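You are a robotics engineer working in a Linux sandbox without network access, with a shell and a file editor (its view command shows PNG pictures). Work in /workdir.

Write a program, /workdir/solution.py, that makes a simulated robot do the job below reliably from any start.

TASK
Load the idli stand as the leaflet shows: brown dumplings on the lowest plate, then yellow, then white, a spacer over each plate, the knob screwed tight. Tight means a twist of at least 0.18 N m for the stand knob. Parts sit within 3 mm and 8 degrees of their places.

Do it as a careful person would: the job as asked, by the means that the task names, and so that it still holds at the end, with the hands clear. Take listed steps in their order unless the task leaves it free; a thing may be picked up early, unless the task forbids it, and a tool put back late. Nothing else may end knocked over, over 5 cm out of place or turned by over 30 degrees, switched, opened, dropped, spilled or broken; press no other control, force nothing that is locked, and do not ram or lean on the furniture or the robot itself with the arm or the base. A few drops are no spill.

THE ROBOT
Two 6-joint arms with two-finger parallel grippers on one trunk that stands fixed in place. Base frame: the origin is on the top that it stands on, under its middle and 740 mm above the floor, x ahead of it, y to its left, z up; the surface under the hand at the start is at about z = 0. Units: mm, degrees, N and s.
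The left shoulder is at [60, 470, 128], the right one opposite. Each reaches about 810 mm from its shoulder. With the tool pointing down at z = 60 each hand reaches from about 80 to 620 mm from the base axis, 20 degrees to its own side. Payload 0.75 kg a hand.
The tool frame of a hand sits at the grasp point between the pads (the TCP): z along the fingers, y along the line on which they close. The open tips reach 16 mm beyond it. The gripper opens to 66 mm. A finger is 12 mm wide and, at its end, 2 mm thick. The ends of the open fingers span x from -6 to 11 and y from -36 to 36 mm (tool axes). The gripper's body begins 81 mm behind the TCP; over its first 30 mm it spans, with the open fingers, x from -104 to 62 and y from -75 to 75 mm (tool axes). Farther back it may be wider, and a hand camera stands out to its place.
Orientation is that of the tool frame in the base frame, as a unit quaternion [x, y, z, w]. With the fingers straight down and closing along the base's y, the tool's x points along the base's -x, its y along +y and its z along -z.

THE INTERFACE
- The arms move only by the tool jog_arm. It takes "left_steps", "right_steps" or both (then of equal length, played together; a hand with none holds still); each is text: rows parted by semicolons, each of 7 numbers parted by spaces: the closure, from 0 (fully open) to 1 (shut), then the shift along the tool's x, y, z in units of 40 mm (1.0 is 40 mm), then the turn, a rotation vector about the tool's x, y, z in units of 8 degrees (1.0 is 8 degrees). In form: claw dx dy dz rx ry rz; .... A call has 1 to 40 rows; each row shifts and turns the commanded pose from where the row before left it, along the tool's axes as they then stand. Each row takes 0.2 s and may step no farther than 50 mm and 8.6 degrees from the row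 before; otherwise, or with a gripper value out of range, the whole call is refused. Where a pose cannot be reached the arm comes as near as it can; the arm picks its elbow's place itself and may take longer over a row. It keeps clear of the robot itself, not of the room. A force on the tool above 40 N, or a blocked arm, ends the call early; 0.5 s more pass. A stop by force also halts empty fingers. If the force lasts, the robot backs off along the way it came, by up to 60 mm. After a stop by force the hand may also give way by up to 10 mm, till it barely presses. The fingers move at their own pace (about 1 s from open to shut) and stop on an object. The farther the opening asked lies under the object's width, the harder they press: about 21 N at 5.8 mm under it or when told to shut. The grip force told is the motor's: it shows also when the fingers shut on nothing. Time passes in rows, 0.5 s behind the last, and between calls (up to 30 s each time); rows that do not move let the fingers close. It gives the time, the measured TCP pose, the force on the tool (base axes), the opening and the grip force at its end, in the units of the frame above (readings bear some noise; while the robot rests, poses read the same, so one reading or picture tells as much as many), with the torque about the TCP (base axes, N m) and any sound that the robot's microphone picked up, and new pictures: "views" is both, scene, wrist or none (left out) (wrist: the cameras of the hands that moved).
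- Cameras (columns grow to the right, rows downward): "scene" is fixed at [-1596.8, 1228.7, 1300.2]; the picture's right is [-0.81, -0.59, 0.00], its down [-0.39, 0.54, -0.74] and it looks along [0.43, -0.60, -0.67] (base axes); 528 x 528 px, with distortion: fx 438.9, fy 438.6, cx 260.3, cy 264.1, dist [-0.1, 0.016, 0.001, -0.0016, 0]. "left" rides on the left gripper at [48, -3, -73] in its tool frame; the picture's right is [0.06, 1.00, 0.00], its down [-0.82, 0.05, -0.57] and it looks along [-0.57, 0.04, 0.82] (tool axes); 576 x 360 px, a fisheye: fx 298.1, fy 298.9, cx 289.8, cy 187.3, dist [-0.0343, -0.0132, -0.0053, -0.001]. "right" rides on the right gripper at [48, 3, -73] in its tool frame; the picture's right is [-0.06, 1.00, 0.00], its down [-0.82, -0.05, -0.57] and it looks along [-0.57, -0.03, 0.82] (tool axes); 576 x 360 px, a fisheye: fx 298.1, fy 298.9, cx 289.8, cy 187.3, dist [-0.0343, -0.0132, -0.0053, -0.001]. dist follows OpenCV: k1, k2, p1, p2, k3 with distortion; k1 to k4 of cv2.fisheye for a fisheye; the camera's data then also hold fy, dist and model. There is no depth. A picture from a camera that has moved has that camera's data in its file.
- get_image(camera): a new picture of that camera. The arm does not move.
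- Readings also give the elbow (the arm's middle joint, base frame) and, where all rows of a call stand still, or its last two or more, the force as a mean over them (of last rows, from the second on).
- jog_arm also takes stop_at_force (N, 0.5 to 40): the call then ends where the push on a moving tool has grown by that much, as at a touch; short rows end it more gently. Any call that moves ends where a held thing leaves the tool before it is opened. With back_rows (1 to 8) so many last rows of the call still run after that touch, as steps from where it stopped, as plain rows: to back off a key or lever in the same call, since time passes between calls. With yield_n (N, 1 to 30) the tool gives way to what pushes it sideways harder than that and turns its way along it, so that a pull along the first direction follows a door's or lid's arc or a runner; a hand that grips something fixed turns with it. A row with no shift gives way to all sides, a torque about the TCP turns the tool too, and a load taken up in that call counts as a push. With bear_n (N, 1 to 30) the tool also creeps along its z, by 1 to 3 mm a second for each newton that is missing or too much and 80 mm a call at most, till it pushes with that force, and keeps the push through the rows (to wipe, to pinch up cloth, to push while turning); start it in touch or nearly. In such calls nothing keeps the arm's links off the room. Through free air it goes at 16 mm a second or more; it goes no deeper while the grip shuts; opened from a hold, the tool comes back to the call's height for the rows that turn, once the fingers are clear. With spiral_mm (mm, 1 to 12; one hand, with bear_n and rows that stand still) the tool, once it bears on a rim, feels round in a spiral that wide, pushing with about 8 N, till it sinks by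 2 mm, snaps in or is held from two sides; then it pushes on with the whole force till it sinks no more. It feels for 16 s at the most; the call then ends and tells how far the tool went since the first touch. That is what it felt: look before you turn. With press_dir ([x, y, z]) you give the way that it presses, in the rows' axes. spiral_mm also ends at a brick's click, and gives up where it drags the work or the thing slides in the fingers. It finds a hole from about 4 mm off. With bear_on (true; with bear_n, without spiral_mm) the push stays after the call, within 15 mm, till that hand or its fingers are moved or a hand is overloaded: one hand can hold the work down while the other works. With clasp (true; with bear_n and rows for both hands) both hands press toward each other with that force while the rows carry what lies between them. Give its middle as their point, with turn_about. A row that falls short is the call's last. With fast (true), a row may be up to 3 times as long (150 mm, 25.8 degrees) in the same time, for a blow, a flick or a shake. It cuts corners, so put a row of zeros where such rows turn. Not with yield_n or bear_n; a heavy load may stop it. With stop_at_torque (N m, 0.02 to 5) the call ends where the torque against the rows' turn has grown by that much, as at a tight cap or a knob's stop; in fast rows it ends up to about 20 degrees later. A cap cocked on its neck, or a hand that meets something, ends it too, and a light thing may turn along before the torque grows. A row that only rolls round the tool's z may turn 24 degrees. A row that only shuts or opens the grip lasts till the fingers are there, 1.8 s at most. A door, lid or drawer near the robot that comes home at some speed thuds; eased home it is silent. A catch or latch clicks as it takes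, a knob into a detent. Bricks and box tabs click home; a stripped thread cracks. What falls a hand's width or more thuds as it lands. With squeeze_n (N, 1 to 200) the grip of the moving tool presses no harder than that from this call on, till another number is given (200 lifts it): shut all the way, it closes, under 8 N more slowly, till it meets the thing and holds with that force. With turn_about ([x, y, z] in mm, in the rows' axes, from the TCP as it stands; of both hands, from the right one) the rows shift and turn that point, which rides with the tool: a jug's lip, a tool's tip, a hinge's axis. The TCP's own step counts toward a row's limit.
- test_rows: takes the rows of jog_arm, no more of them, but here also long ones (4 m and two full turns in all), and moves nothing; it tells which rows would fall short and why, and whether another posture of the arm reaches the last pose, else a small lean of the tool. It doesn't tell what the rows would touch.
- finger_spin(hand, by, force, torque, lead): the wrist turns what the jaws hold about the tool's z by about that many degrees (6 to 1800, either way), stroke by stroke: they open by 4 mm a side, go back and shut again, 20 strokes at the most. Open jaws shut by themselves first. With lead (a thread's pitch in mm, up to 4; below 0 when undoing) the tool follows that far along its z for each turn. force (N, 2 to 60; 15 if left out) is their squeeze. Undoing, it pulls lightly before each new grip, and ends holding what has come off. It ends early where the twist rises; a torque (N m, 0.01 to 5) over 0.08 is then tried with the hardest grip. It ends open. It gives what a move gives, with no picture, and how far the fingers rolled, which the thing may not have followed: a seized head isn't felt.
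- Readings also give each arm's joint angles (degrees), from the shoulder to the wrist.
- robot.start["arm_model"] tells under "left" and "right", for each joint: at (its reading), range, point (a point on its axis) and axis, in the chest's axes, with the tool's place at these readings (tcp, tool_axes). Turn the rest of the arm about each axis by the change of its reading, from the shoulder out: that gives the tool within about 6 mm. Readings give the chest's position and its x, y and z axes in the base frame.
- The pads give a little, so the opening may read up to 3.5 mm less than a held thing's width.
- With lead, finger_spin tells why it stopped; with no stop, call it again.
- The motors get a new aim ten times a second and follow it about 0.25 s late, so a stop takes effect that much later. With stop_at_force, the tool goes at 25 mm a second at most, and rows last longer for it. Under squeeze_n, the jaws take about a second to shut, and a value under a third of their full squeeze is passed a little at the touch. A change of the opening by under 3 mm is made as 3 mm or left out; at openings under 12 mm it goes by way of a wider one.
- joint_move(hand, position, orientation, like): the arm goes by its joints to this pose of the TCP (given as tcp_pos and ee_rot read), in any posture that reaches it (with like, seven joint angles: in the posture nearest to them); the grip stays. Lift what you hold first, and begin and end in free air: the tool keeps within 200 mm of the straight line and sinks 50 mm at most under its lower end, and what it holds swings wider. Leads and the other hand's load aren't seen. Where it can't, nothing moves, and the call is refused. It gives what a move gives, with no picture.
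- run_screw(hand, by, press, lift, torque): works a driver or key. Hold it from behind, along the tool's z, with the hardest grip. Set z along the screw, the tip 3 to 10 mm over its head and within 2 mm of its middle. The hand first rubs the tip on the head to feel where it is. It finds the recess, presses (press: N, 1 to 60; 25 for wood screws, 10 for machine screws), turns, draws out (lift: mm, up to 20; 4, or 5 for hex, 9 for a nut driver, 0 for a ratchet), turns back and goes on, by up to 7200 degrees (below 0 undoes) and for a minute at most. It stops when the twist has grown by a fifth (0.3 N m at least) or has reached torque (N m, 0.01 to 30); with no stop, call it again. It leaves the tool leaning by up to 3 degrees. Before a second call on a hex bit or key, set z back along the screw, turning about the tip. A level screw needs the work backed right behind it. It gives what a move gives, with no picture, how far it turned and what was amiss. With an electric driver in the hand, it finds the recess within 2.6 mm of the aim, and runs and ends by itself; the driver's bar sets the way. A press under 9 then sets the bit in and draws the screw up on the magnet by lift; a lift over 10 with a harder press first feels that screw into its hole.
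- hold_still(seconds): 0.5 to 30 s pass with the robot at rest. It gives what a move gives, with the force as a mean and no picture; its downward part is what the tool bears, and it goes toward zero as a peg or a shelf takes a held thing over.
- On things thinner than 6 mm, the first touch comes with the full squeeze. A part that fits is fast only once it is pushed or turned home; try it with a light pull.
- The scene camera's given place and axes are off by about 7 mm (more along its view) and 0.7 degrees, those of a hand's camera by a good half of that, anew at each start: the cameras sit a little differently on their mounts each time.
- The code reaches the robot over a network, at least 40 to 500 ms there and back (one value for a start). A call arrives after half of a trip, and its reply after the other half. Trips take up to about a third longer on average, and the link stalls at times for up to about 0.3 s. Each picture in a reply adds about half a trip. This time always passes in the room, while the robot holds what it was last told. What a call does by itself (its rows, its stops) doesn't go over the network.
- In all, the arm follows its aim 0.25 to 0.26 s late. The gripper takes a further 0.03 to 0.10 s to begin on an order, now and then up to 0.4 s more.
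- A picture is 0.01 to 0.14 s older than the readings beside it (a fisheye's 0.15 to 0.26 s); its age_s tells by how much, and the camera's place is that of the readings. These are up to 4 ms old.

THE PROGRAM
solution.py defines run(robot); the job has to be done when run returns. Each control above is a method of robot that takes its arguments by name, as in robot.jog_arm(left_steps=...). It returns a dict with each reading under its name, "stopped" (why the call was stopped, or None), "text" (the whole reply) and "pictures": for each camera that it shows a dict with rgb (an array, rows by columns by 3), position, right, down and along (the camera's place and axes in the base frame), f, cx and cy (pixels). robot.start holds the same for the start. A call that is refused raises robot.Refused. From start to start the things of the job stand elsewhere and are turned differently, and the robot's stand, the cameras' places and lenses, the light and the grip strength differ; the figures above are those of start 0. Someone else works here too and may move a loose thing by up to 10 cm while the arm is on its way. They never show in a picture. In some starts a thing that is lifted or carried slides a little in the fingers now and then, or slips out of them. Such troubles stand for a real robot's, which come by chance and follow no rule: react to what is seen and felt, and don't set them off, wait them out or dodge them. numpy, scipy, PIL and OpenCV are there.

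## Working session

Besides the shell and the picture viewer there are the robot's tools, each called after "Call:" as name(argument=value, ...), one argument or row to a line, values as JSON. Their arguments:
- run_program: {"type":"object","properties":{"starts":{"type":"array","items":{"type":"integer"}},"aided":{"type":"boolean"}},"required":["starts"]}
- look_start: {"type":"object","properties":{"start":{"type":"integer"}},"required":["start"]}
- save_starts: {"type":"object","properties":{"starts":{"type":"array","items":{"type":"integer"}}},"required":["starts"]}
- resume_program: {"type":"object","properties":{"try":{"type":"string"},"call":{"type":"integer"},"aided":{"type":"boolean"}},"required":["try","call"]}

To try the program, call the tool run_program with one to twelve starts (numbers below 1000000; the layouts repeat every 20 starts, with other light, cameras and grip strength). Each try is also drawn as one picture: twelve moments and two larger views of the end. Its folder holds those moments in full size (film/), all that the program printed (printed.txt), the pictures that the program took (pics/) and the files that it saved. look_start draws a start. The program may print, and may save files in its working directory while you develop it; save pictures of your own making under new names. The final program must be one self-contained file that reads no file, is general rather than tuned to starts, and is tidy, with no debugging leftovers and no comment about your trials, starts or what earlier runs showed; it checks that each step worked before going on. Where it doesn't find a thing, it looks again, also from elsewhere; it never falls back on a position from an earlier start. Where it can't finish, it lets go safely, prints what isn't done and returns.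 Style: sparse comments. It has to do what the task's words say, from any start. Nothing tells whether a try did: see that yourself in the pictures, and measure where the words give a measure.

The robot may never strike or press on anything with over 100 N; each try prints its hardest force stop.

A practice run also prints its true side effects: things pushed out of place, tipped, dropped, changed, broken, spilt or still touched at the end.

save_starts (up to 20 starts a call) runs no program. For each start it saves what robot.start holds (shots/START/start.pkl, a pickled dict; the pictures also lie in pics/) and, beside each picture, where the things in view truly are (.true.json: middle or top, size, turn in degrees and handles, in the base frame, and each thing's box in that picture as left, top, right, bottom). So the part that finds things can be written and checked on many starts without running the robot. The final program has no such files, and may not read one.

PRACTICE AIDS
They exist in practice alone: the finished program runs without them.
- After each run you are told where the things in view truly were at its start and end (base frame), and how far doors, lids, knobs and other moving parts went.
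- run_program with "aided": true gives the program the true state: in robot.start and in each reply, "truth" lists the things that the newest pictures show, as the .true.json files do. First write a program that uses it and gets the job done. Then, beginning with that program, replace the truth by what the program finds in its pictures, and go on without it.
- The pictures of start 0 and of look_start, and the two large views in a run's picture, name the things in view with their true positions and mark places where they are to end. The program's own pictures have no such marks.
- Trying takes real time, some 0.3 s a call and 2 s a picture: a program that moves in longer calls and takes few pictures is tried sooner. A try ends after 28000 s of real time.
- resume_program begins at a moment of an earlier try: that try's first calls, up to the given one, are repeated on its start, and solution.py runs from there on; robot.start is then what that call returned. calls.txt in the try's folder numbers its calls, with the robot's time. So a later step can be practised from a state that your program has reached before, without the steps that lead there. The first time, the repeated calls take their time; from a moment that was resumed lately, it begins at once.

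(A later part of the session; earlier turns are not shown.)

```bash
cd /workdir; cat dev/show.sh dev/mk.sh
```

```text
#!/bin/bash
grep -v -e ' route ' /workdir/runs/$1/dbg.txt | sed 's/np.float64//g; s/array//g; s/  */ /g; s/\[ /[/g; s/ \]/]/g' | sed "s, \.00\?\b,,g" | cut -c1-${2:-190}
#!/bin/bash
cd /workdir; cat src/*.py dev/rec.py dev/$1.py > solution.py; python3 -m py_compile solution.py && echo built $1
```

```bash
cd /workdir && dev/show.sh 056_start409 | grep -E "RESULT|inspect|inhand spacer|SETBACK|laid|centre|lay " | head -80; ls runs/056_start409
```

```text
177 265.9 RESULT brown [-0.73 -0.36 0.] brown off -0.9 0.0 z 40 tilt 2
210 315.6 RESULT brown [1.6 0.39 0.] brown off 1.0 0.1 z 42 tilt 0
232 342.8 RESULT brown [0.25 -1.04 0.] brown off -0.0 -0.9 z 42 tilt 0
269 400.0 RESULT brown [-1.28 1.01 0.] brown off -1.1 0.9 z 42 tilt 0
290 426.1 RESULT brown [-0.04 -0.28 0.] brown off -0.1 -0.1 z 42 tilt 0
297 437.6 inspect [-1.47 -0.7 0.] 0.72 1.00 brown off -1.9 0.0 z 42 tilt 0
297 437.6 inspect [0.46 -1.51 0.] 0.72 1.00 brown off -0.0 -0.9 z 42 tilt 0
297 437.6 inspect [0.41 0. 0.] 0.75 1.00 brown off -0.1 -0.1 z 42 tilt 0
318 465.7 inhand spacer [-0.13 -0.31 -0.46] [0. 0.45 0.] 0.84 0.84 T(0.5 -0.2 -0.2 t0)
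322 475.1 inhand spacer [-0.12 0.4 -0.23] [0. 0.05 -0.] 0.71 0.71 T(-0.1 1.6 -1.5 t1)
343 505.0 inspect [-1.93 -0.17 0.] 0.79 1.00 brown off -0.9 0.0 z 42 tilt 0
343 505.0 inspect [0.42 -1.43 0.] 0.76 1.00 brown off 1.0 -0.9 z 42 tilt 0
343 505.0 inspect [-0.54 -0.03 0.] 0.70 0.79 brown off 0.9 -0.1 z 42 tilt 0
429 624.3 RESULT yellow [-0.87 -1.01 0.] yello off -0.9 -0.9 z 90 tilt 2
448 648.5 RESULT yellow [0.52 -1.16 0.] yello off 1.1 -1.9 z 91 tilt 0
480 697.7 RESULT yellow [-2.75 1.03 0.] yello off -2.9 0.8 z 92 tilt 0
499 721.8 RESULT yellow [-0.07 0.57 0.] yello off 0.1 0.8 z 91 tilt 0
531 766.9 RESULT yellow [1.21 -0.32 0.] yello off 1.0 -0.6 z 92 tilt 0
553 793.9 RESULT yellow [-0.49 -0.3 0.] yello off -1.0 -0.6 z 92 tilt 0
559 800.6 inspect [0.46 -1.25 0.] 0.66 1.00 yello off 0.3 -1.6 z 92 tilt 0
559 800.6 inspect [0.16 0.82 0.] 0.89 1.00 yello off -0.3 1.2 z 92 tilt 0
559 800.6 inspect [-0.42 -0.22 0.] 0.86 1.00 yello off -1.0 -0.6 z 92 tilt 0
584 840.0 inspect [-0.35 -1.59 0.] 0.71 1.00 yello off -0.7 -2.0 z 92 tilt 0
584 840.0 inspect [0.54 1.63 0.] 0.89 1.00 yello off -0.1 1.1 z 92 tilt 0
584 840.0 inspect [0.21 -0.29 0.] 0.85 1.00 yello off -0.1 -0.1 z 92 tilt 0
603 863.3 inhand spacer [-0.08 0.31 -0.56] [-0. 0.92 -0.] 0.73 0.73 T(0.6 0.4 -0.5 t0)
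607 869.7 inhand spacer [-0. 0.13 0.4] [0. -0.92 0.] 0.76 0.76 T(-0.3 1.7 -0.9 t1)
630 899.3 inspect [-0.25 -1.42 0.] 0.92 1.00 yello off -0.7 -2.0 z 92 tilt 0
630 899.3 inspect [0.25 1.9 0.] 0.90 0.75 yello off -0.1 1.1 z 92 tilt 0
630 899.3 inspect [0. -0. 0.] 0.89 1.00 yello off -0.1 -0.1 z 92 tilt 0
725 1032.2 RESULT white [1.19 0.34 0.] white off 1.8 0.8 z 141 tilt 1
761 1082.2 RESULT white [1.13 -0.09 0.] white off 2.1 -0.1 z 141 tilt 0
794 1129.5 RESULT white [0.54 -0.25 0.] white off 0.7 -0.0 z 141 tilt 0
800 1136.0 inspect [1.33 0.5 0.] 0.58 1.00 white off 2.1 1.1 z 142 tilt 0
800 1136.0 inspect [0.89 -0.03 0.] 0.66 1.00 white off 2.1 -0.1 z 142 tilt 0
800 1136.0 inspect [0.37 0.07 0.] 0.87 1.00 white off 0.7 -0.0 z 141 tilt 0
819 1159.6 inhand spacer [-0.37 0.35 -1.35] [-0. 1.48 -0.] 0.70 0.70 T(1.3 1.6 -0.4 t0)
823 1166.3 inhand spacer [-0.26 0.15 0.11] [0. -1.05 -0.] 0.70 0.70 T(1.0 1.7 -0.6 t1)
835 1179.4 inhand spacer [-0.02 0.18 -0.35] [0. 0.65 0.] 0.70 0.70 T(1.5 2.1 -1.3 t1)
844 1189.5 inhand spacer [0.4 -0.06 -0.32] [0. 1.98 0.] 0.68 0.68 T(1.2 1.6 -1.1 t2)
852 1198.9 inhand spacer [-0.54 -0.64 -0.18] [-0. -1.24 0.] 0.72 0.72 T(0.6 2.0 -1.2 t0)
862 1210.5 inhand spacer [2.05 -0.25 -1.66] [0. 10.56 -0.] 0.68 0.60 T(0.8 2.3 -1.7 t7)
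871 1222.0 inhand spacer [1.04 0.17 -2.24] [0. 9.18 -0.] 0.76 0.69 T(0.6 3.2 -2.2 t4)
871 1222.0 SETBACK the spacer has turned in the fingers 
876 1232.7 inhand spacer [-1.09 0.63 -0.73] [-0. -0.31 0.] 0.85 0.85 T(-0.8 1.6 -2.6 t11)
901 1277.2 inspect [1.33 0.69 0.] 0.58 1.00 white off 1.1 0.1 z 142 tilt 0
901 1277.2 inspect [0.89 -0.13 0.] 0.70 1.00 white off 1.1 -0.1 z 142 tilt 0
901 1277.2 inspect [0.36 -0.03 0.] 0.89 1.00 white off -0.3 -0.0 z 141 tilt 0
920 1300.8 inhand spacer [-0.34 0.4 -0.31] [-0. -0.44 -0.] 0.94 0.94 T(0.7 -0.2 -0.1 t0)
924 1307.7 inhand spacer [0.08 0.06 -0.04] [-0. 0.35 -0.] 0.75 0.75 T(-0.3 1.1 -0.4 t1)
946 1334.8 inspect [1.36 0.37 0.] 0.59 0.80 white off 1.1 0.1 z 142 tilt 0
946 1334.8 inspect [1.55 -0.34 0.] 0.65 1.00 white off 1.1 -0.1 z 142 tilt 0
946 1334.8 inspect [0.45 -0.09 0.] 0.89 1.00 white off -0.3 -0.0 z 141 tilt 0
1126 1658.8 inspect [0.8 0.78 0.] 0.55 0.66 white off 1.1 0.8 z 141 tilt 0
1126 1658.8 inspect [1.14 -0.51 0.] 0.66 0.83 white off 1.0 0.0 z 141 tilt 0
1126 1658.8 inspect [0.8 -0.02 0.] 0.90 1.00 white off -0.0 0.2 z 141 tilt 0
1130 1665.3 RESULT white [1.76 0.33 0.] white off 1.1 0.8 z 141 tilt 0
1135 1674.2 RESULT white [1.04 -0.38 0.] white off 1.0 0.0 z 141 tilt 0
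1140 1682.0 RESULT white [0.73 -0.29 0.] white off -0.0 0.2 z 141 tilt 0
calls.txt
dbg.txt
film
film.png
log.pkl
pics
printed.txt
snaps.pkl
solution.py
```

```bash
cd /workdir && dev/show.sh 056_start418 | grep -nE "RESULT|SETBACK|no free" | head; cat runs/056_start418/printed.txt | tail -20
```

```text
64:138 194.4 RESULT brown [-0.33 -1.07 0.] brown off -0.5 -0.6 z 40 tilt 3
79:159 219.9 SETBACK there is no free way for the right hand 
115:218 297.2 RESULT brown [-0.61 0.86 0.] brown off -0.6 0.7 z 42 tilt 0
141:255 347.4 RESULT brown [-0.84 1.01 0.] brown off 0.1 0.9 z 42 tilt 0
159:277 371.1 RESULT brown [0.34 -0.42 0.] brown off 1.1 -0.1 z 42 tilt 0
250:409 537.7 RESULT yellow [-1.01 -0.4 0.] yello off -1.4 -1.0 z 91 tilt 1
276:442 583.8 RESULT yellow [-1.31 0.13 0.] yello off -1.2 1.1 z 92 tilt 0
294:461 604.6 RESULT yellow [-0.13 0.68 0.] yello off -0.7 1.7 z 91 tilt 0
320:492 644.9 RESULT yellow [0.51 -0.3 0.] yello off 0.7 0.0 z 92 tilt 0
430:653 839.8 RESULT white [0.42 -0.31 0.] white off 0.5 -0.6 z 141 tilt 0
Setback: there is no free way for the right hand
The stand is loaded, and its knob is tightened with 0.37 N m.
```

```bash
cd /workdir && cat src/j_job.py
```

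```text
# ---------------------------------------------------------------- the job

ORDER = [name for colour in ("brown", "yellow", "white") for name in ("plate", colour, colour, colour, "spacer")] + ["knob"]
FIRST_SEAT, STOREY, KNOB_SEAT = 20.0, 50.0, 170.0
NEAR_ENOUGH = 485.0
KNOB_GRIP = 189.0
# Twists on the knob (N m): the free stand turns along, the knob is tight with a margin, and the most that is applied.
SNUG, TIGHT, AMPLE = 0.13, 0.31, 0.35
# The bearing from the rod at which the left hand can press on the top plate.
LAND = 80.0
PROBES = [(0, 0), (0, 0)] + [p[:2] for p in circle(2.2, 0, 4)] + [p[:2] for p in circle(3.5, 0, 6, 30)]
PATIENCE = 18


class Job(Hands):
    def __init__(self, robot):
        super().__init__(robot)
        self.drag, self.tightness, self.done = 0.0, 0.0, False

    def remaining(self):
        """The parts that have yet to go on, in their order."""
        names = [self.name(thing) for thing in self.stack]
        return [name for k, name in enumerate(ORDER) if ORDER[:k].count(name) >= names.count(name)]

    def seat(self, kind):
        """The height at which the next part of this kind comes to rest on the rod."""
        plates = sum(thing.kind == "plate" for thing in self.stack)
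        return {"plate": FIRST_SEAT + STOREY * plates, "spacer": self.top.p[2] + HUB_TOP, "knob": KNOB_SEAT + 7}[kind]

    def bring_stand(self):
        """Set the stand nearer to the right arm if that can't reach all over it."""
        arm, stand = self.right, self.stack[0]
        self.locate(arm)
        if norm((stand.p - SHOULDER["right"])[:2]) < NEAR_ENOUGH and stand.p[0] > 275:
            return
        grid = np.stack(np.meshgrid(np.arange(100, 500, 4.0), np.arange(-260, 200, 4.0), [0.0]), -1)[:, :, 0]
        free = 4 * ndimage.distance_transform_edt(self.bare(grid))
        far = norm((grid - SHOULDER["right"])[..., :2], axis=-1)
        x = grid[..., 0]
        excess = np.maximum([far - NEAR_ENOUGH + 15, far - NEAR_ENOUGH - 12, 290 - x, 255 - x, 80 - free, 68 - free], 0)
        cost = np.where(free < 61, np.inf, norm(grid - stand.p, axis=-1) + np.tensordot([8, 20, 4, 20, 1, 14], excess, 1))
        place = grid[best(-cost)]
        dbg('place', stand.p, place, far[best(-cost)], free[best(-cost)])
        if np.isfinite(cost.min()) and norm(place - stand.p) > 10:
            self.set_stand(place, self.fetch(arm, stand, Thing("stand", place), 20, lift=28))
            self.locate(arm)

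    def best_yaw(self):
        """The first plate's yaw at which the right hand gets best into the wells of the two low plates."""
        angles = np.arange(0, 360, 15)
        wells = [self.axis(FIRST_SEAT + STOREY * k + 2) + 41 * level(angle + 60 * (1 - k)) for k in (0, 1) for angle in angles]
        worst = np.reshape([self.merits(self.right, Thing("dumpling", well), [], 35).max() for well in wells], (6, -1)).min(0)
        dbg('yaws', worst)
        return angles[(worst - np.abs(wrap(angles[:8], 120)) / 100).argmax()]

    # The rod

    def probe(self, arm, tip):
        """Lower the held part gently from over the rod's tip; tells whether the rod went in."""
        arm.go(tip, 50)
        arm.settle(0.7, 1.5)
        tip = arm.stance()
        for depth in (14, 19, 24):
            arm.go(tip - depth * RAISE, 30, free=False)
            dbg('probe', depth, arm.miss(), arm.hold.thing().p[2], tr(arm.hold.thing()), tr(self.stack[0]))
            if arm.hold.thing().p[2] < ROD_TOP - 5:
                return True
            if arm.miss()[2] > 10:
                break
        arm.go(tip + 10 * RAISE, 50)
        return False

    def find_rod(self, arm, over):
        """Bring the held part on to the rod's tip. over(z) is the stance that holds it on the axis at that height."""
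        self.travel(arm, over(ROD_TOP + 16))
        for offset in PROBES:
            arm.hold.measure()
            if np.abs(over(0)[4] - np.array(GRIP[arm.hold.kind].pitches)).min() > 12:
                raise Trouble("the %s has turned in the fingers" % arm.hold.kind)
            if self.watch(self.other(arm), 25) > 10 or abs(over(0)[3] - arm.stance()[3]) > 4:
                self.travel(arm, over(ROD_TOP + 16))
            if self.probe(arm, over(ROD_TOP + 5) + [*offset, 0, 0, 0]):
                self.watch(self.other(arm), 12)
                return
        raise Trouble("the %s doesn't go on the rod" % arm.hold.kind)

    def thread(self, arm, thing, seat):
        """Take a plate or a spacer and slide it down the rod."""
        heading = self.fetch(arm, thing, Thing(thing.kind, self.axis(seat), turn(2, np.radians(self.yaw))), ROD_TOP + 16 - seat)
        hold = arm.hold

        def over(z):
            twist = wrap(self.yaw - hold.thing().yaw + arm.stance()[3] - heading, 120) if thing.kind == "plate" else 0
            return hold.stance(self.axis(z), heading + twist)

        if not self.threaded(hold):
            self.find_rod(arm, over)
        for z in (max(ROD_TOP - 45, seat), seat):
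            arm.go(over(z), 80, free=False)
            dbg('down', arm.miss())
            if arm.miss()[2] > 16:
                raise Trouble("the %s sticks on the rod" % thing.kind)
            if thing.kind == "plate":
                hold.measure()
        for _ in range(2):
            gap, twist = hold.thing().p[2] - seat, over(0)[3] - arm.stance()[3]
            if gap > 2 or abs(twist) > 2:
                arm.go(over(seat - min(arm.miss()[2], 10)), 40, free=False)
        self.leave(arm, self.stack, self.axis(seat))

    def on_rod(self, views, thing):
        """A plate, spacer or knob as these views show it near its supposed place on the rod, or None."""
        if thing.kind == "plate":
            fits = (fit_holes(view, thing) for view in views)
            return next((fit for fit in fits if fit and fit.score > 6 and abs(fit.p[2] - thing.p[2]) < 8), None)
        starts = [Thing(thing.kind, thing.p, turn(2, np.radians(yaw))) for yaw in (0, 15, 30)]
        found = max((fit_outline(views, start, [0.8, 0.8, 1.5, 0, 0, 6]) for start in starts), key=lambda fit: fit.score)
        # Glare may brighten it, so only its hue counts.
        shade = np.mean([tint(view, patch(view, found.middle, 7)) for view in views], 0) * [0, 1, 1]
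        dbg('on rod', thing.kind, found.p - thing.p, found.score, found.seen, found.yaw, shade, tr(found))
        return found if found.score > 0.5 and coloured_like(thing.kind, shade) else None

    def retrieve(self, name):
        """Find a missing thing; one that was lost over the rod may have slid down it."""
        kind = "dumpling" if name in SHADES else name
        if kind != "dumpling" and self.remaining()[:1] == [kind] and kind in self.hints and self.off_axis(self.hints[kind]) < 30:
            thing = Thing(kind, self.axis(self.seat(kind) - 3 * (kind == "knob")))
            views = self.look_round(thing)
            found = views and self.on_rod(views, thing)
            if found:
                self.stack.append(Thing(kind, thing.p, found.R))
                return
        self.search(kind)

    # Plates, dumplings and spacers

    def add_plate(self, plate):
        if len(self.stack) == 1:
            self.bring_stand()
            self.stand_by(self.left)
            self.yaw = self.best_yaw()
        self.inspect(self.left)
        if len(self.stack) > 1:
            self.yaw = self.top.yaw + 60
        self.thread(self.left, plate, self.seat("plate"))

    def turn_plate(self, angle):
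        """Turn the top plate by its hub, with the fingers on either side of a well."""
        arm, grip, hub = self.right, GRIP["hub"], Thing("hub", self.top.p)
        aside = np.abs(wrap(HEADINGS - self.top.yaw, 120))
        merits = np.where(aside < 28, self.merits(arm, hub, self.stack, 0) - aside / 10, -np.inf)
        if not np.isfinite(merits.max()):
            raise Trouble("the right hand has no good grip on the hub")
        k, j = best(merits)
        dbg('turn plate', angle, merits.max(), HEADINGS[j], grip.pitches[k])
        self.travel(arm, ahead(grasp_at(hub, HEADINGS[j], grip.pitches[k]), -65), grip.loose)
        self.note_top(arm.look())
        if norm(self.top.p - hub.p) > 7:
            raise Trouble("the stand has been moved")
        start, end = grasp_at(Thing("hub", self.top.p), HEADINGS[j] + np.array([0, angle]), grip.pitches[k])
        arm.creep(start)
        arm.settle(1.0)
        arm.grip(0)
        dbg('hub', arm.width, arm.miss())
        arm.go(end, 25, free=False)
        arm.grip(grip.loose)
        self.draw(arm, ahead(end, -grip.approach))

    def stagger(self):
        """Bring the top plate's wells midway between those below, if they aren't; tells whether it was turned."""
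        plate, turned = self.top, False
        while plate.p[2] > STOREY and plate.turns < 7 and abs(wrap(self.yaw - plate.yaw, 120)) > 3.5 + 0.5 * plate.turns:
            plate.turns, turned = plate.turns + 1, True
            self.turn_plate(np.clip(wrap(self.yaw - plate.yaw, 120), -20, 20))
            self.locate(self.right)
        return turned

    def check_plate(self):
        holes = fit_holes(self.prepare(self.right), self.top)
        if holes and holes.score > 8 and holes.p[2] > self.top.p[2] + 6:
            raise Trouble("the plate is not down on its seat")
        self.stagger()

    def lay(self, dumpling, heading):
        arm, place = self.right, self.top.at(WELLS[dumpling.well])
        arm.creep(arm.hold.stance(place + 1.2 * UP, heading))
        arm.settle(0.7, 2.0)
        self.leave(arm, self.stack, place)

    def centre(self, dumpling, tolerance):
        """Look at a dumpling from just over its well, and set it anew till it sits in the middle."""
        arm = self.right
        for attempt in range(6):
            view = arm.look()
            self.note_top(view)
            found = self.refind(view, dumpling)
            if not found:
                self.doubt(dumpling, "is not in its well")
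            dbg('RESULT', self.name(dumpling), found.p - dumpling.p, seated(found, self.top))
            if norm(found.p - dumpling.p) < (1.2 + 0.24 * attempt if attempt else tolerance):
                return
            if attempt < 5:
                heading, pitch = arm.stance()[3:]
                dumpling.p, dumpling.score = found.p, found.score
                self.grasp(arm, dumpling, grasp_at(dumpling, heading, pitch))
                arm.go(arm.stance() + 14 * RAISE, 45)
                self.lay(dumpling, heading)
        self.doubt(dumpling, "doesn't sit in the middle of its well")

    def inspect(self, arm, closely=False):
        """Locate the stand for a hand, and see to each dumpling on the top plate that seems to have shifted."""
        view, unsure = self.prepare(arm), []
        for dumpling in self.filling:
            found = fit_outline(view.hide(self.screens(dumpling)), dumpling, [2, 2, 0, 0, 0, 0])
            dbg('inspect', found.p - dumpling.p, found.score, found.seen, seated(found, self.top))
            if dumpling.troubles < 6 and (closely or found.seen > 0.5 and (found.score < 0.45 or norm(found.p - dumpling.p) > 2.2)):
                unsure.append(dumpling)
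        if unsure and arm is self.left:
            self.prepare(self.right)
        for dumpling in unsure:
            dumpling.troubles += 1
            _, heading, pitch = self.choose(self.right, dumpling, dumpling, 35)
            self.travel(self.right, ahead(grasp_at(dumpling, heading, pitch), -65), GRIP["dumpling"].loose)
            self.centre(dumpling, 2.3 if closely else 2.0)
        if unsure:
            self.prepare(arm)

    def add_dumpling(self, dumpling):
        arm, plate = self.right, self.top
        if not self.filling:
            self.check_plate()
        empty = set(range(3)) - {thing.well for thing in self.filling}
        dumpling.well = max(empty, key=lambda k: norm(plate.at(WELLS[k]) - SHOULDER["right"]))
        well = WELLS[dumpling.well]
        heading = self.fetch(arm, dumpling, Thing("dumpling", plate.at(well)), 35)
        self.travel(arm, arm.hold.stance(plate.at(well) + 32 * UP, heading))
        before = plate.at(well)
        if not self.note_top(arm.hold.measure()):
            self.watch(self.left, 12)
        if norm(plate.at(well) - before) > 12:
            raise Trouble("the stand has been moved")
        self.lay(dumpling, heading)
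        self.centre(dumpling, 1.25)

    def add_spacer(self, spacer):
        self.inspect(self.right)
        while self.stagger():
            self.inspect(self.right)
        self.thread(self.right, spacer, self.seat("spacer"))
        if not self.on_rod([self.right.look()], spacer):
            self.forget(spacer)
            raise Trouble("the spacer is not on its seat")

    # The knob

    def add_knob(self, knob):
        arm = self.right
        self.inspect(arm)
        heading = self.fetch(arm, knob, Thing("knob", self.axis(KNOB_SEAT)), 30)
        self.find_rod(arm, lambda z: arm.hold.stance(self.axis(z), heading))
        arm.roll(135 - np.degrees(arm.goal[5]))
        self.leave(arm, self.stack, self.axis(self.seat("knob")))

    @property
    def knob(self):
        return next(thing for thing in self.stack if thing.kind == "knob")

    def shut_on_knob(self):
        """Grip the knob and bear down on it a little."""
        arm = self.right
        arm.go(np.r_[self.axis(KNOB_GRIP), arm.stance()[3], 0], 70, free=False)
        arm.settle(0.8, 1.5)
        arm.grip(0)
        dbg('knob grip', arm.width, arm.miss(), arm.pose()[0])
        if arm.width < 12:
            self.forget(self.knob)
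        if not GRIP["knob"].least < arm.width < GRIP["knob"].most:
            raise Trouble("the fingers missed the knob")
        arm.go(arm.stance() - 3 * RAISE, 30, free=False)

    def reach_knob(self, roll):
        """Grip the knob on the rod by two flats, with the wrist rolled about this far."""
        arm = self.right
        heading = bearing(self.axis(0) - SHOULDER["right"]) - roll
        self.travel(arm, np.r_[self.axis(KNOB_GRIP + 50), heading, 0], GRIP["knob"].loose)
        found = self.on_rod([arm.look()], self.knob)
        if not found:
            self.forget(self.knob)
            raise Trouble("the knob is not on the rod")
        heading += wrap(found.yaw + 22.5 - heading, 45)
        arm.go(np.r_[self.axis(KNOB_GRIP + 50), heading, 0], 150)
        self.drag = np.mean([arm.roll(angle) * np.sign(angle) for angle in (8, 8, -8, -8)])
        dbg('friction', self.drag)
        self.shut_on_knob()

    def let_knob_go(self):
        self.right.grip(GRIP["knob"].loose)
        self.right.go(self.right.stance() + 50 * RAISE, 70)

    def run_down(self):
        """Turn the knob, stroke by stroke, till it bears on the spacer."""
        arm = self.right
        self.locate(arm)
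        self.reach_knob(-130)
        for _ in range(13):
            for _ in range(3):
                twist = arm.roll(90) - self.drag
                dbg('stroke', twist, arm.miss())
                if twist > SNUG:
                    self.let_knob_go()
                    self.knob.p[2] = KNOB_SEAT
                    return
            arm.grip(GRIP["knob"].loose)
            arm.roll(-270)
            self.shut_on_knob()
        raise Trouble("the knob doesn't screw down")

    def wrench(self, angle):
        """Turn the gripped knob by small steps, till it is tight or starts to slip; gives the greatest twist."""
        arm, most = self.right, 0.0
        start, width = arm.pose()[0], arm.width
        for _ in range(int(angle / 8)):
            twist = arm.roll(8) - self.drag
            dbg('wrench', twist, arm.width, np.degrees(arm.q[5]), arm.pose()[0] - start)
            if norm(arm.pose()[0] - start) > 3.5 or abs(arm.width - width) > 1.5:
                break
            most = max(most, twist)
            if most > AMPLE:
                break
        return most

    def steady_stand(self):
        """Press the left fingertips on the top plate, between two dumplings."""
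        arm, land = self.left, LAND + wrap(self.top.yaw - LAND, 120)
        stance = np.r_[self.top.at(SHEET * UP) + 48 * level(land) - facing(land - 180, 68) @ [8, 0, 16], land - 180, 68]
        self.travel(arm, ahead(stance, -90) + 25 * RAISE, 0)
        arm.go(stance + 12 * RAISE, 60)
        arm.settle(1.5, 3.0)
        arm.go(stance - 30 * RAISE, 25, free=False)
        dbg('press', arm.miss(), arm.reply['left_ft_force'])
        if arm.miss()[2] < 18:
            raise Trouble("the left hand doesn't bear on the plate")

    def tighten(self):
        """Run the knob down, turn the stand by it till the left hand can steady the top plate, and twist the knob tight."""
        arm, twists = self.right, []
        self.travel(self.left, PARK["left"])
        self.run_down()
        for _ in range(7):
            self.locate(arm)
            spin = (self.top.yaw - LAND + 15) % 120 - 15
            if spin > 15:
                self.reach_knob(-spin / 2)
                self.wrench(spin + 8)
            else:
                self.reach_knob(55)
                self.steady_stand()
                twists.append(self.wrench(166 - np.degrees(arm.goal[5])))
                arm.grip(GRIP["knob"].loose)
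                self.left.go(self.left.stance() + 45 * RAISE, 40)
                self.left.go(ahead(self.left.stance(), -90), 90)
            self.let_knob_go()
            if twists and max(twists) > TIGHT - 0.015 * (len(twists) - 1):
                self.tightness = max(twists)
                return
        raise Trouble("the knob is not tight")

    def check_all(self):
        self.inspect(self.right, closely=True)
        view = self.look_at(self.right, self.axis(150), 0, 25, 220)
        found = view and self.note_top(view) and self.on_rod([view], self.knob)
        if found and found.p[2] > KNOB_SEAT + 5:
            self.tightness = 0.0
            raise Trouble("the knob is not down on its seat")
        self.done = True

    # The whole

    def add(self, name):
        """Put the next part on: of several, one that lies on something first, a fallen or troublesome one last."""
        thing = min((thing for thing in self.loose if self.name(thing) == name),
                    key=lambda t: (t.floor < TRAY_FLOOR + 8, t.troubles // 2, t.lying, abs(t.p[1])))
        try:
            if self.stranded(thing) and thing.kind in SMALL and (thing.kind != "dumpling" or thing.troubles > 3):
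                self.take_off(thing)
            elif thing.lying and thing.kind in SMALL:
                self.stand_up(thing)
            else:
                getattr(self, "add_" + thing.kind)(thing)
        except Trouble:
            thing.troubles += 1
            raise

    def step(self):
        doubtful = [thing for thing in self.loose if thing.doubtful]
        missing = [name for name in NEEDED if self.surplus(name) < 0]
        astray = [thing for thing in self.loose if self.overlaps(thing) and thing.troubles < 4]
        if not self.places:
            self.survey()
            gauge(self)
        elif doubtful:
            self.examine(doubtful[0])
        elif missing:
            self.retrieve(missing[0])
        elif astray:
            self.clear_away(astray[0])
        elif self.remaining():
            self.add(self.remaining()[0])
        elif not self.tightness:
            self.tighten()
        else:
            self.check_all()

    def work(self):
        """Go on, step by step, till the job is done or many steps in a row have brought nothing."""
        most, idle, upset = 0, 0, False
        while not self.done and idle < PATIENCE:
            try:
                if upset:
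                    self.recover()
                if upset and self.stack and self.surplus("plate") >= 0:
                    with suppress(Trouble):
                        self.glance(self.left)
                upset = False
                snap(self)
                self.step()
            except Exception as trouble:
                print("Setback: %s" % trouble)
                dbg('SETBACK', trouble, '' if isinstance(trouble, Trouble) else _tb.format_exc())
                upset = True
            most, idle = max(most, len(self.stack)), 0 if len(self.stack) > most else idle + 1
        if upset:
            with suppress(Exception):
                self.recover()


def run(robot):
    job = Job(robot)
    try:
        job.work()
    finally:
        job.retire()
    if job.done:
        print("The stand is loaded, and its knob is tightened with %.2f N m." % job.tightness)
    else:
        print("Not done: %s." % ", ".join(job.remaining() + ["tightening the knob"] * (not job.tightness) + ["the last check"]))
```

```bash
cd /workdir && cat dev/off.py; cat dev/cm.py; cat dev/chk.py; ls runs/055_start409; cat runs/055_start409/printed.txt; ls runs/055_start409/pics | wc -l; head -30 runs/055_start409/calls.txt | cut -c1-200
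```

```text
from lib import *
def offline(run, start, widths={}):
    """Views of an unaided run, rebuilt from its picture files, with the survey's calibration."""
    st = pickle.load(open(f'/workdir/shots/{start}/start.pkl', 'rb'))
    job = Job(FakeRobot(st)); arms = {'left': job.left, 'right': job.right}
    mount = {s: View(arms[s], st['pictures'][s]) for s in arms}
    V = {}
    for f in sorted(glob.glob(f'/workdir/runs/{run}/pics/*.png')):
        n, side = os.path.basename(f)[:-4].split('_'); n = int(n)
        if n == 0 or side == 'scene': continue
        pic = json.load(open(f[:-4] + '.json')); pic['rgb'] = cv2.imread(f)[:, :, ::-1].copy()
        axes = Rotation.from_matrix(np.stack([pic['right'], pic['down'], pic['along']], 1)).as_matrix()
        R = axes @ mount[side].mount_R.T; p = np.array(pic['position']) - R @ mount[side].mount_p
        rep = {side + '_tcp_pos': p, side + '_ee_rot': Rotation.from_matrix(R).as_quat(), side + '_gripper_width': widths.get(n, 66.1)}
        V[n] = (side, rep, pic)
    def view(n):
        side, rep, pic = V[n]; arms[side].note(rep); v = View(arms[side], pic); v.rgb = pic['rgb']; v.call = n; return v
    cache = f'/workdir/tmp/off_{run}.pkl'
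    if os.path.exists(cache):
        E = pickle.load(open(cache, 'rb'))
        for s in arms: arms[s].errors = E[s]
    else:
        cal = Calibration([job.left, job.right]); vs = []
        for n in list(V)[:16]:
            v = view(n); vs.append(v); cal.study(v, 27, SEEN_BY[v.arm.side]); cal.solve()
        cal.marks, cal.sightings = [], []
        for v in vs: v.update(); cal.study(v, 8, SEEN_BY[v.arm.side])
        cal.solve(); print([(t.kind, t.p.round()) for t in cal.believed(2)])
        pickle.dump({s: arms[s].errors for s in arms}, open(cache, 'wb'))
    return job, view
import sys,glob,os
run=sys.argv[1]; pic=int(sys.argv[2]); n=int(sys.argv[3])
calls=[l.split() for l in open(f'/workdir/runs/{run}/calls.txt')]
pics=[os.path.basename(f)[:-4] for f in sorted(glob.glob(f'/workdir/runs/{run}/pics/*.png')) if not os.path.basename(f).startswith('000')]
it=iter(pics); out=[]; at=None
for c in calls:
    tag=next(it) if c[3]=='get_image' else c[3][0]
    out.append(f'{c[0]}:{c[1]}:{tag}')
    if tag.startswith('%03d_'%pic): at=len(out)
print(' '.join(out[at-5:at+n]))
import sys,numpy as np
# line: start | plates x y yaw (low, mid, top) | dumplings x y z ... | spacer x y | knob x y z
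for l in sys.stdin:
    if not l.strip(): continue
    s,P,D,R=l.split('|'); P=np.array(P.split(),float).reshape(3,3); D=np.array(D.split(),float).reshape(-1,3); R=np.array(R.split(),float).reshape(-1,3)
    w=lambda a:(a+60)%120-60; off=[]
    for d in D:
        p=P[int(round((d[2]-41)/50))]; a=np.radians(p[2]+150+120*np.arange(3))
        off.append(np.hypot(p[0]+41*np.cos(a)-d[0],p[1]+41*np.sin(a)-d[1]).min())
    print(s,'stagger err',w(P[1,2]-P[0,2]-60),w(P[2,2]-P[1,2]-60),w(P[2,2]-P[0,2]),'dumplings',np.round(off,1),'axis',np.round(np.hypot(*(np.r_[P[:,:2],R[:,:2]]-P[:,:2].mean(0)).T).max(),1),R[:,2])
calls.txt
film
film.png
pics
printed.txt
solution.py
Setback: the dumpling is not in the fingers
The dumpling slipped out of the fingers.
Setback: the dumpling is not where it was
The stand is loaded, and its knob is tightened with 0.32 N m.
540
1 2.8 s jog_arm
2 5.0 s jog_arm
3 6.9 s jog_arm
4 8.2 s hold_still
5 8.4 s get_image
6 11.1 s jog_arm
7 12.3 s hold_still
8 12.5 s get_image
9 15.1 s jog_arm
10 16.3 s hold_still
11 16.6 s get_image
12 19.4 s jog_arm
13 20.6 s hold_still
14 20.8 s get_image
15 24.1 s jog_arm
16 25.4 s hold_still
17 25.6 s get_image
18 29.9 s jog_arm
19 31.2 s hold_still
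20 31.4 s get_image
21 34.1 s jog_arm
22 35.3 s hold_still
23 35.5 s get_image
24 39.9 s jog_arm
25 41.1 s hold_still
26 41.3 s get_image
27 44.0 s jog_arm
28 46.5 s jog_arm
29 47.8 s hold_still
30 48.0 s get_image
```

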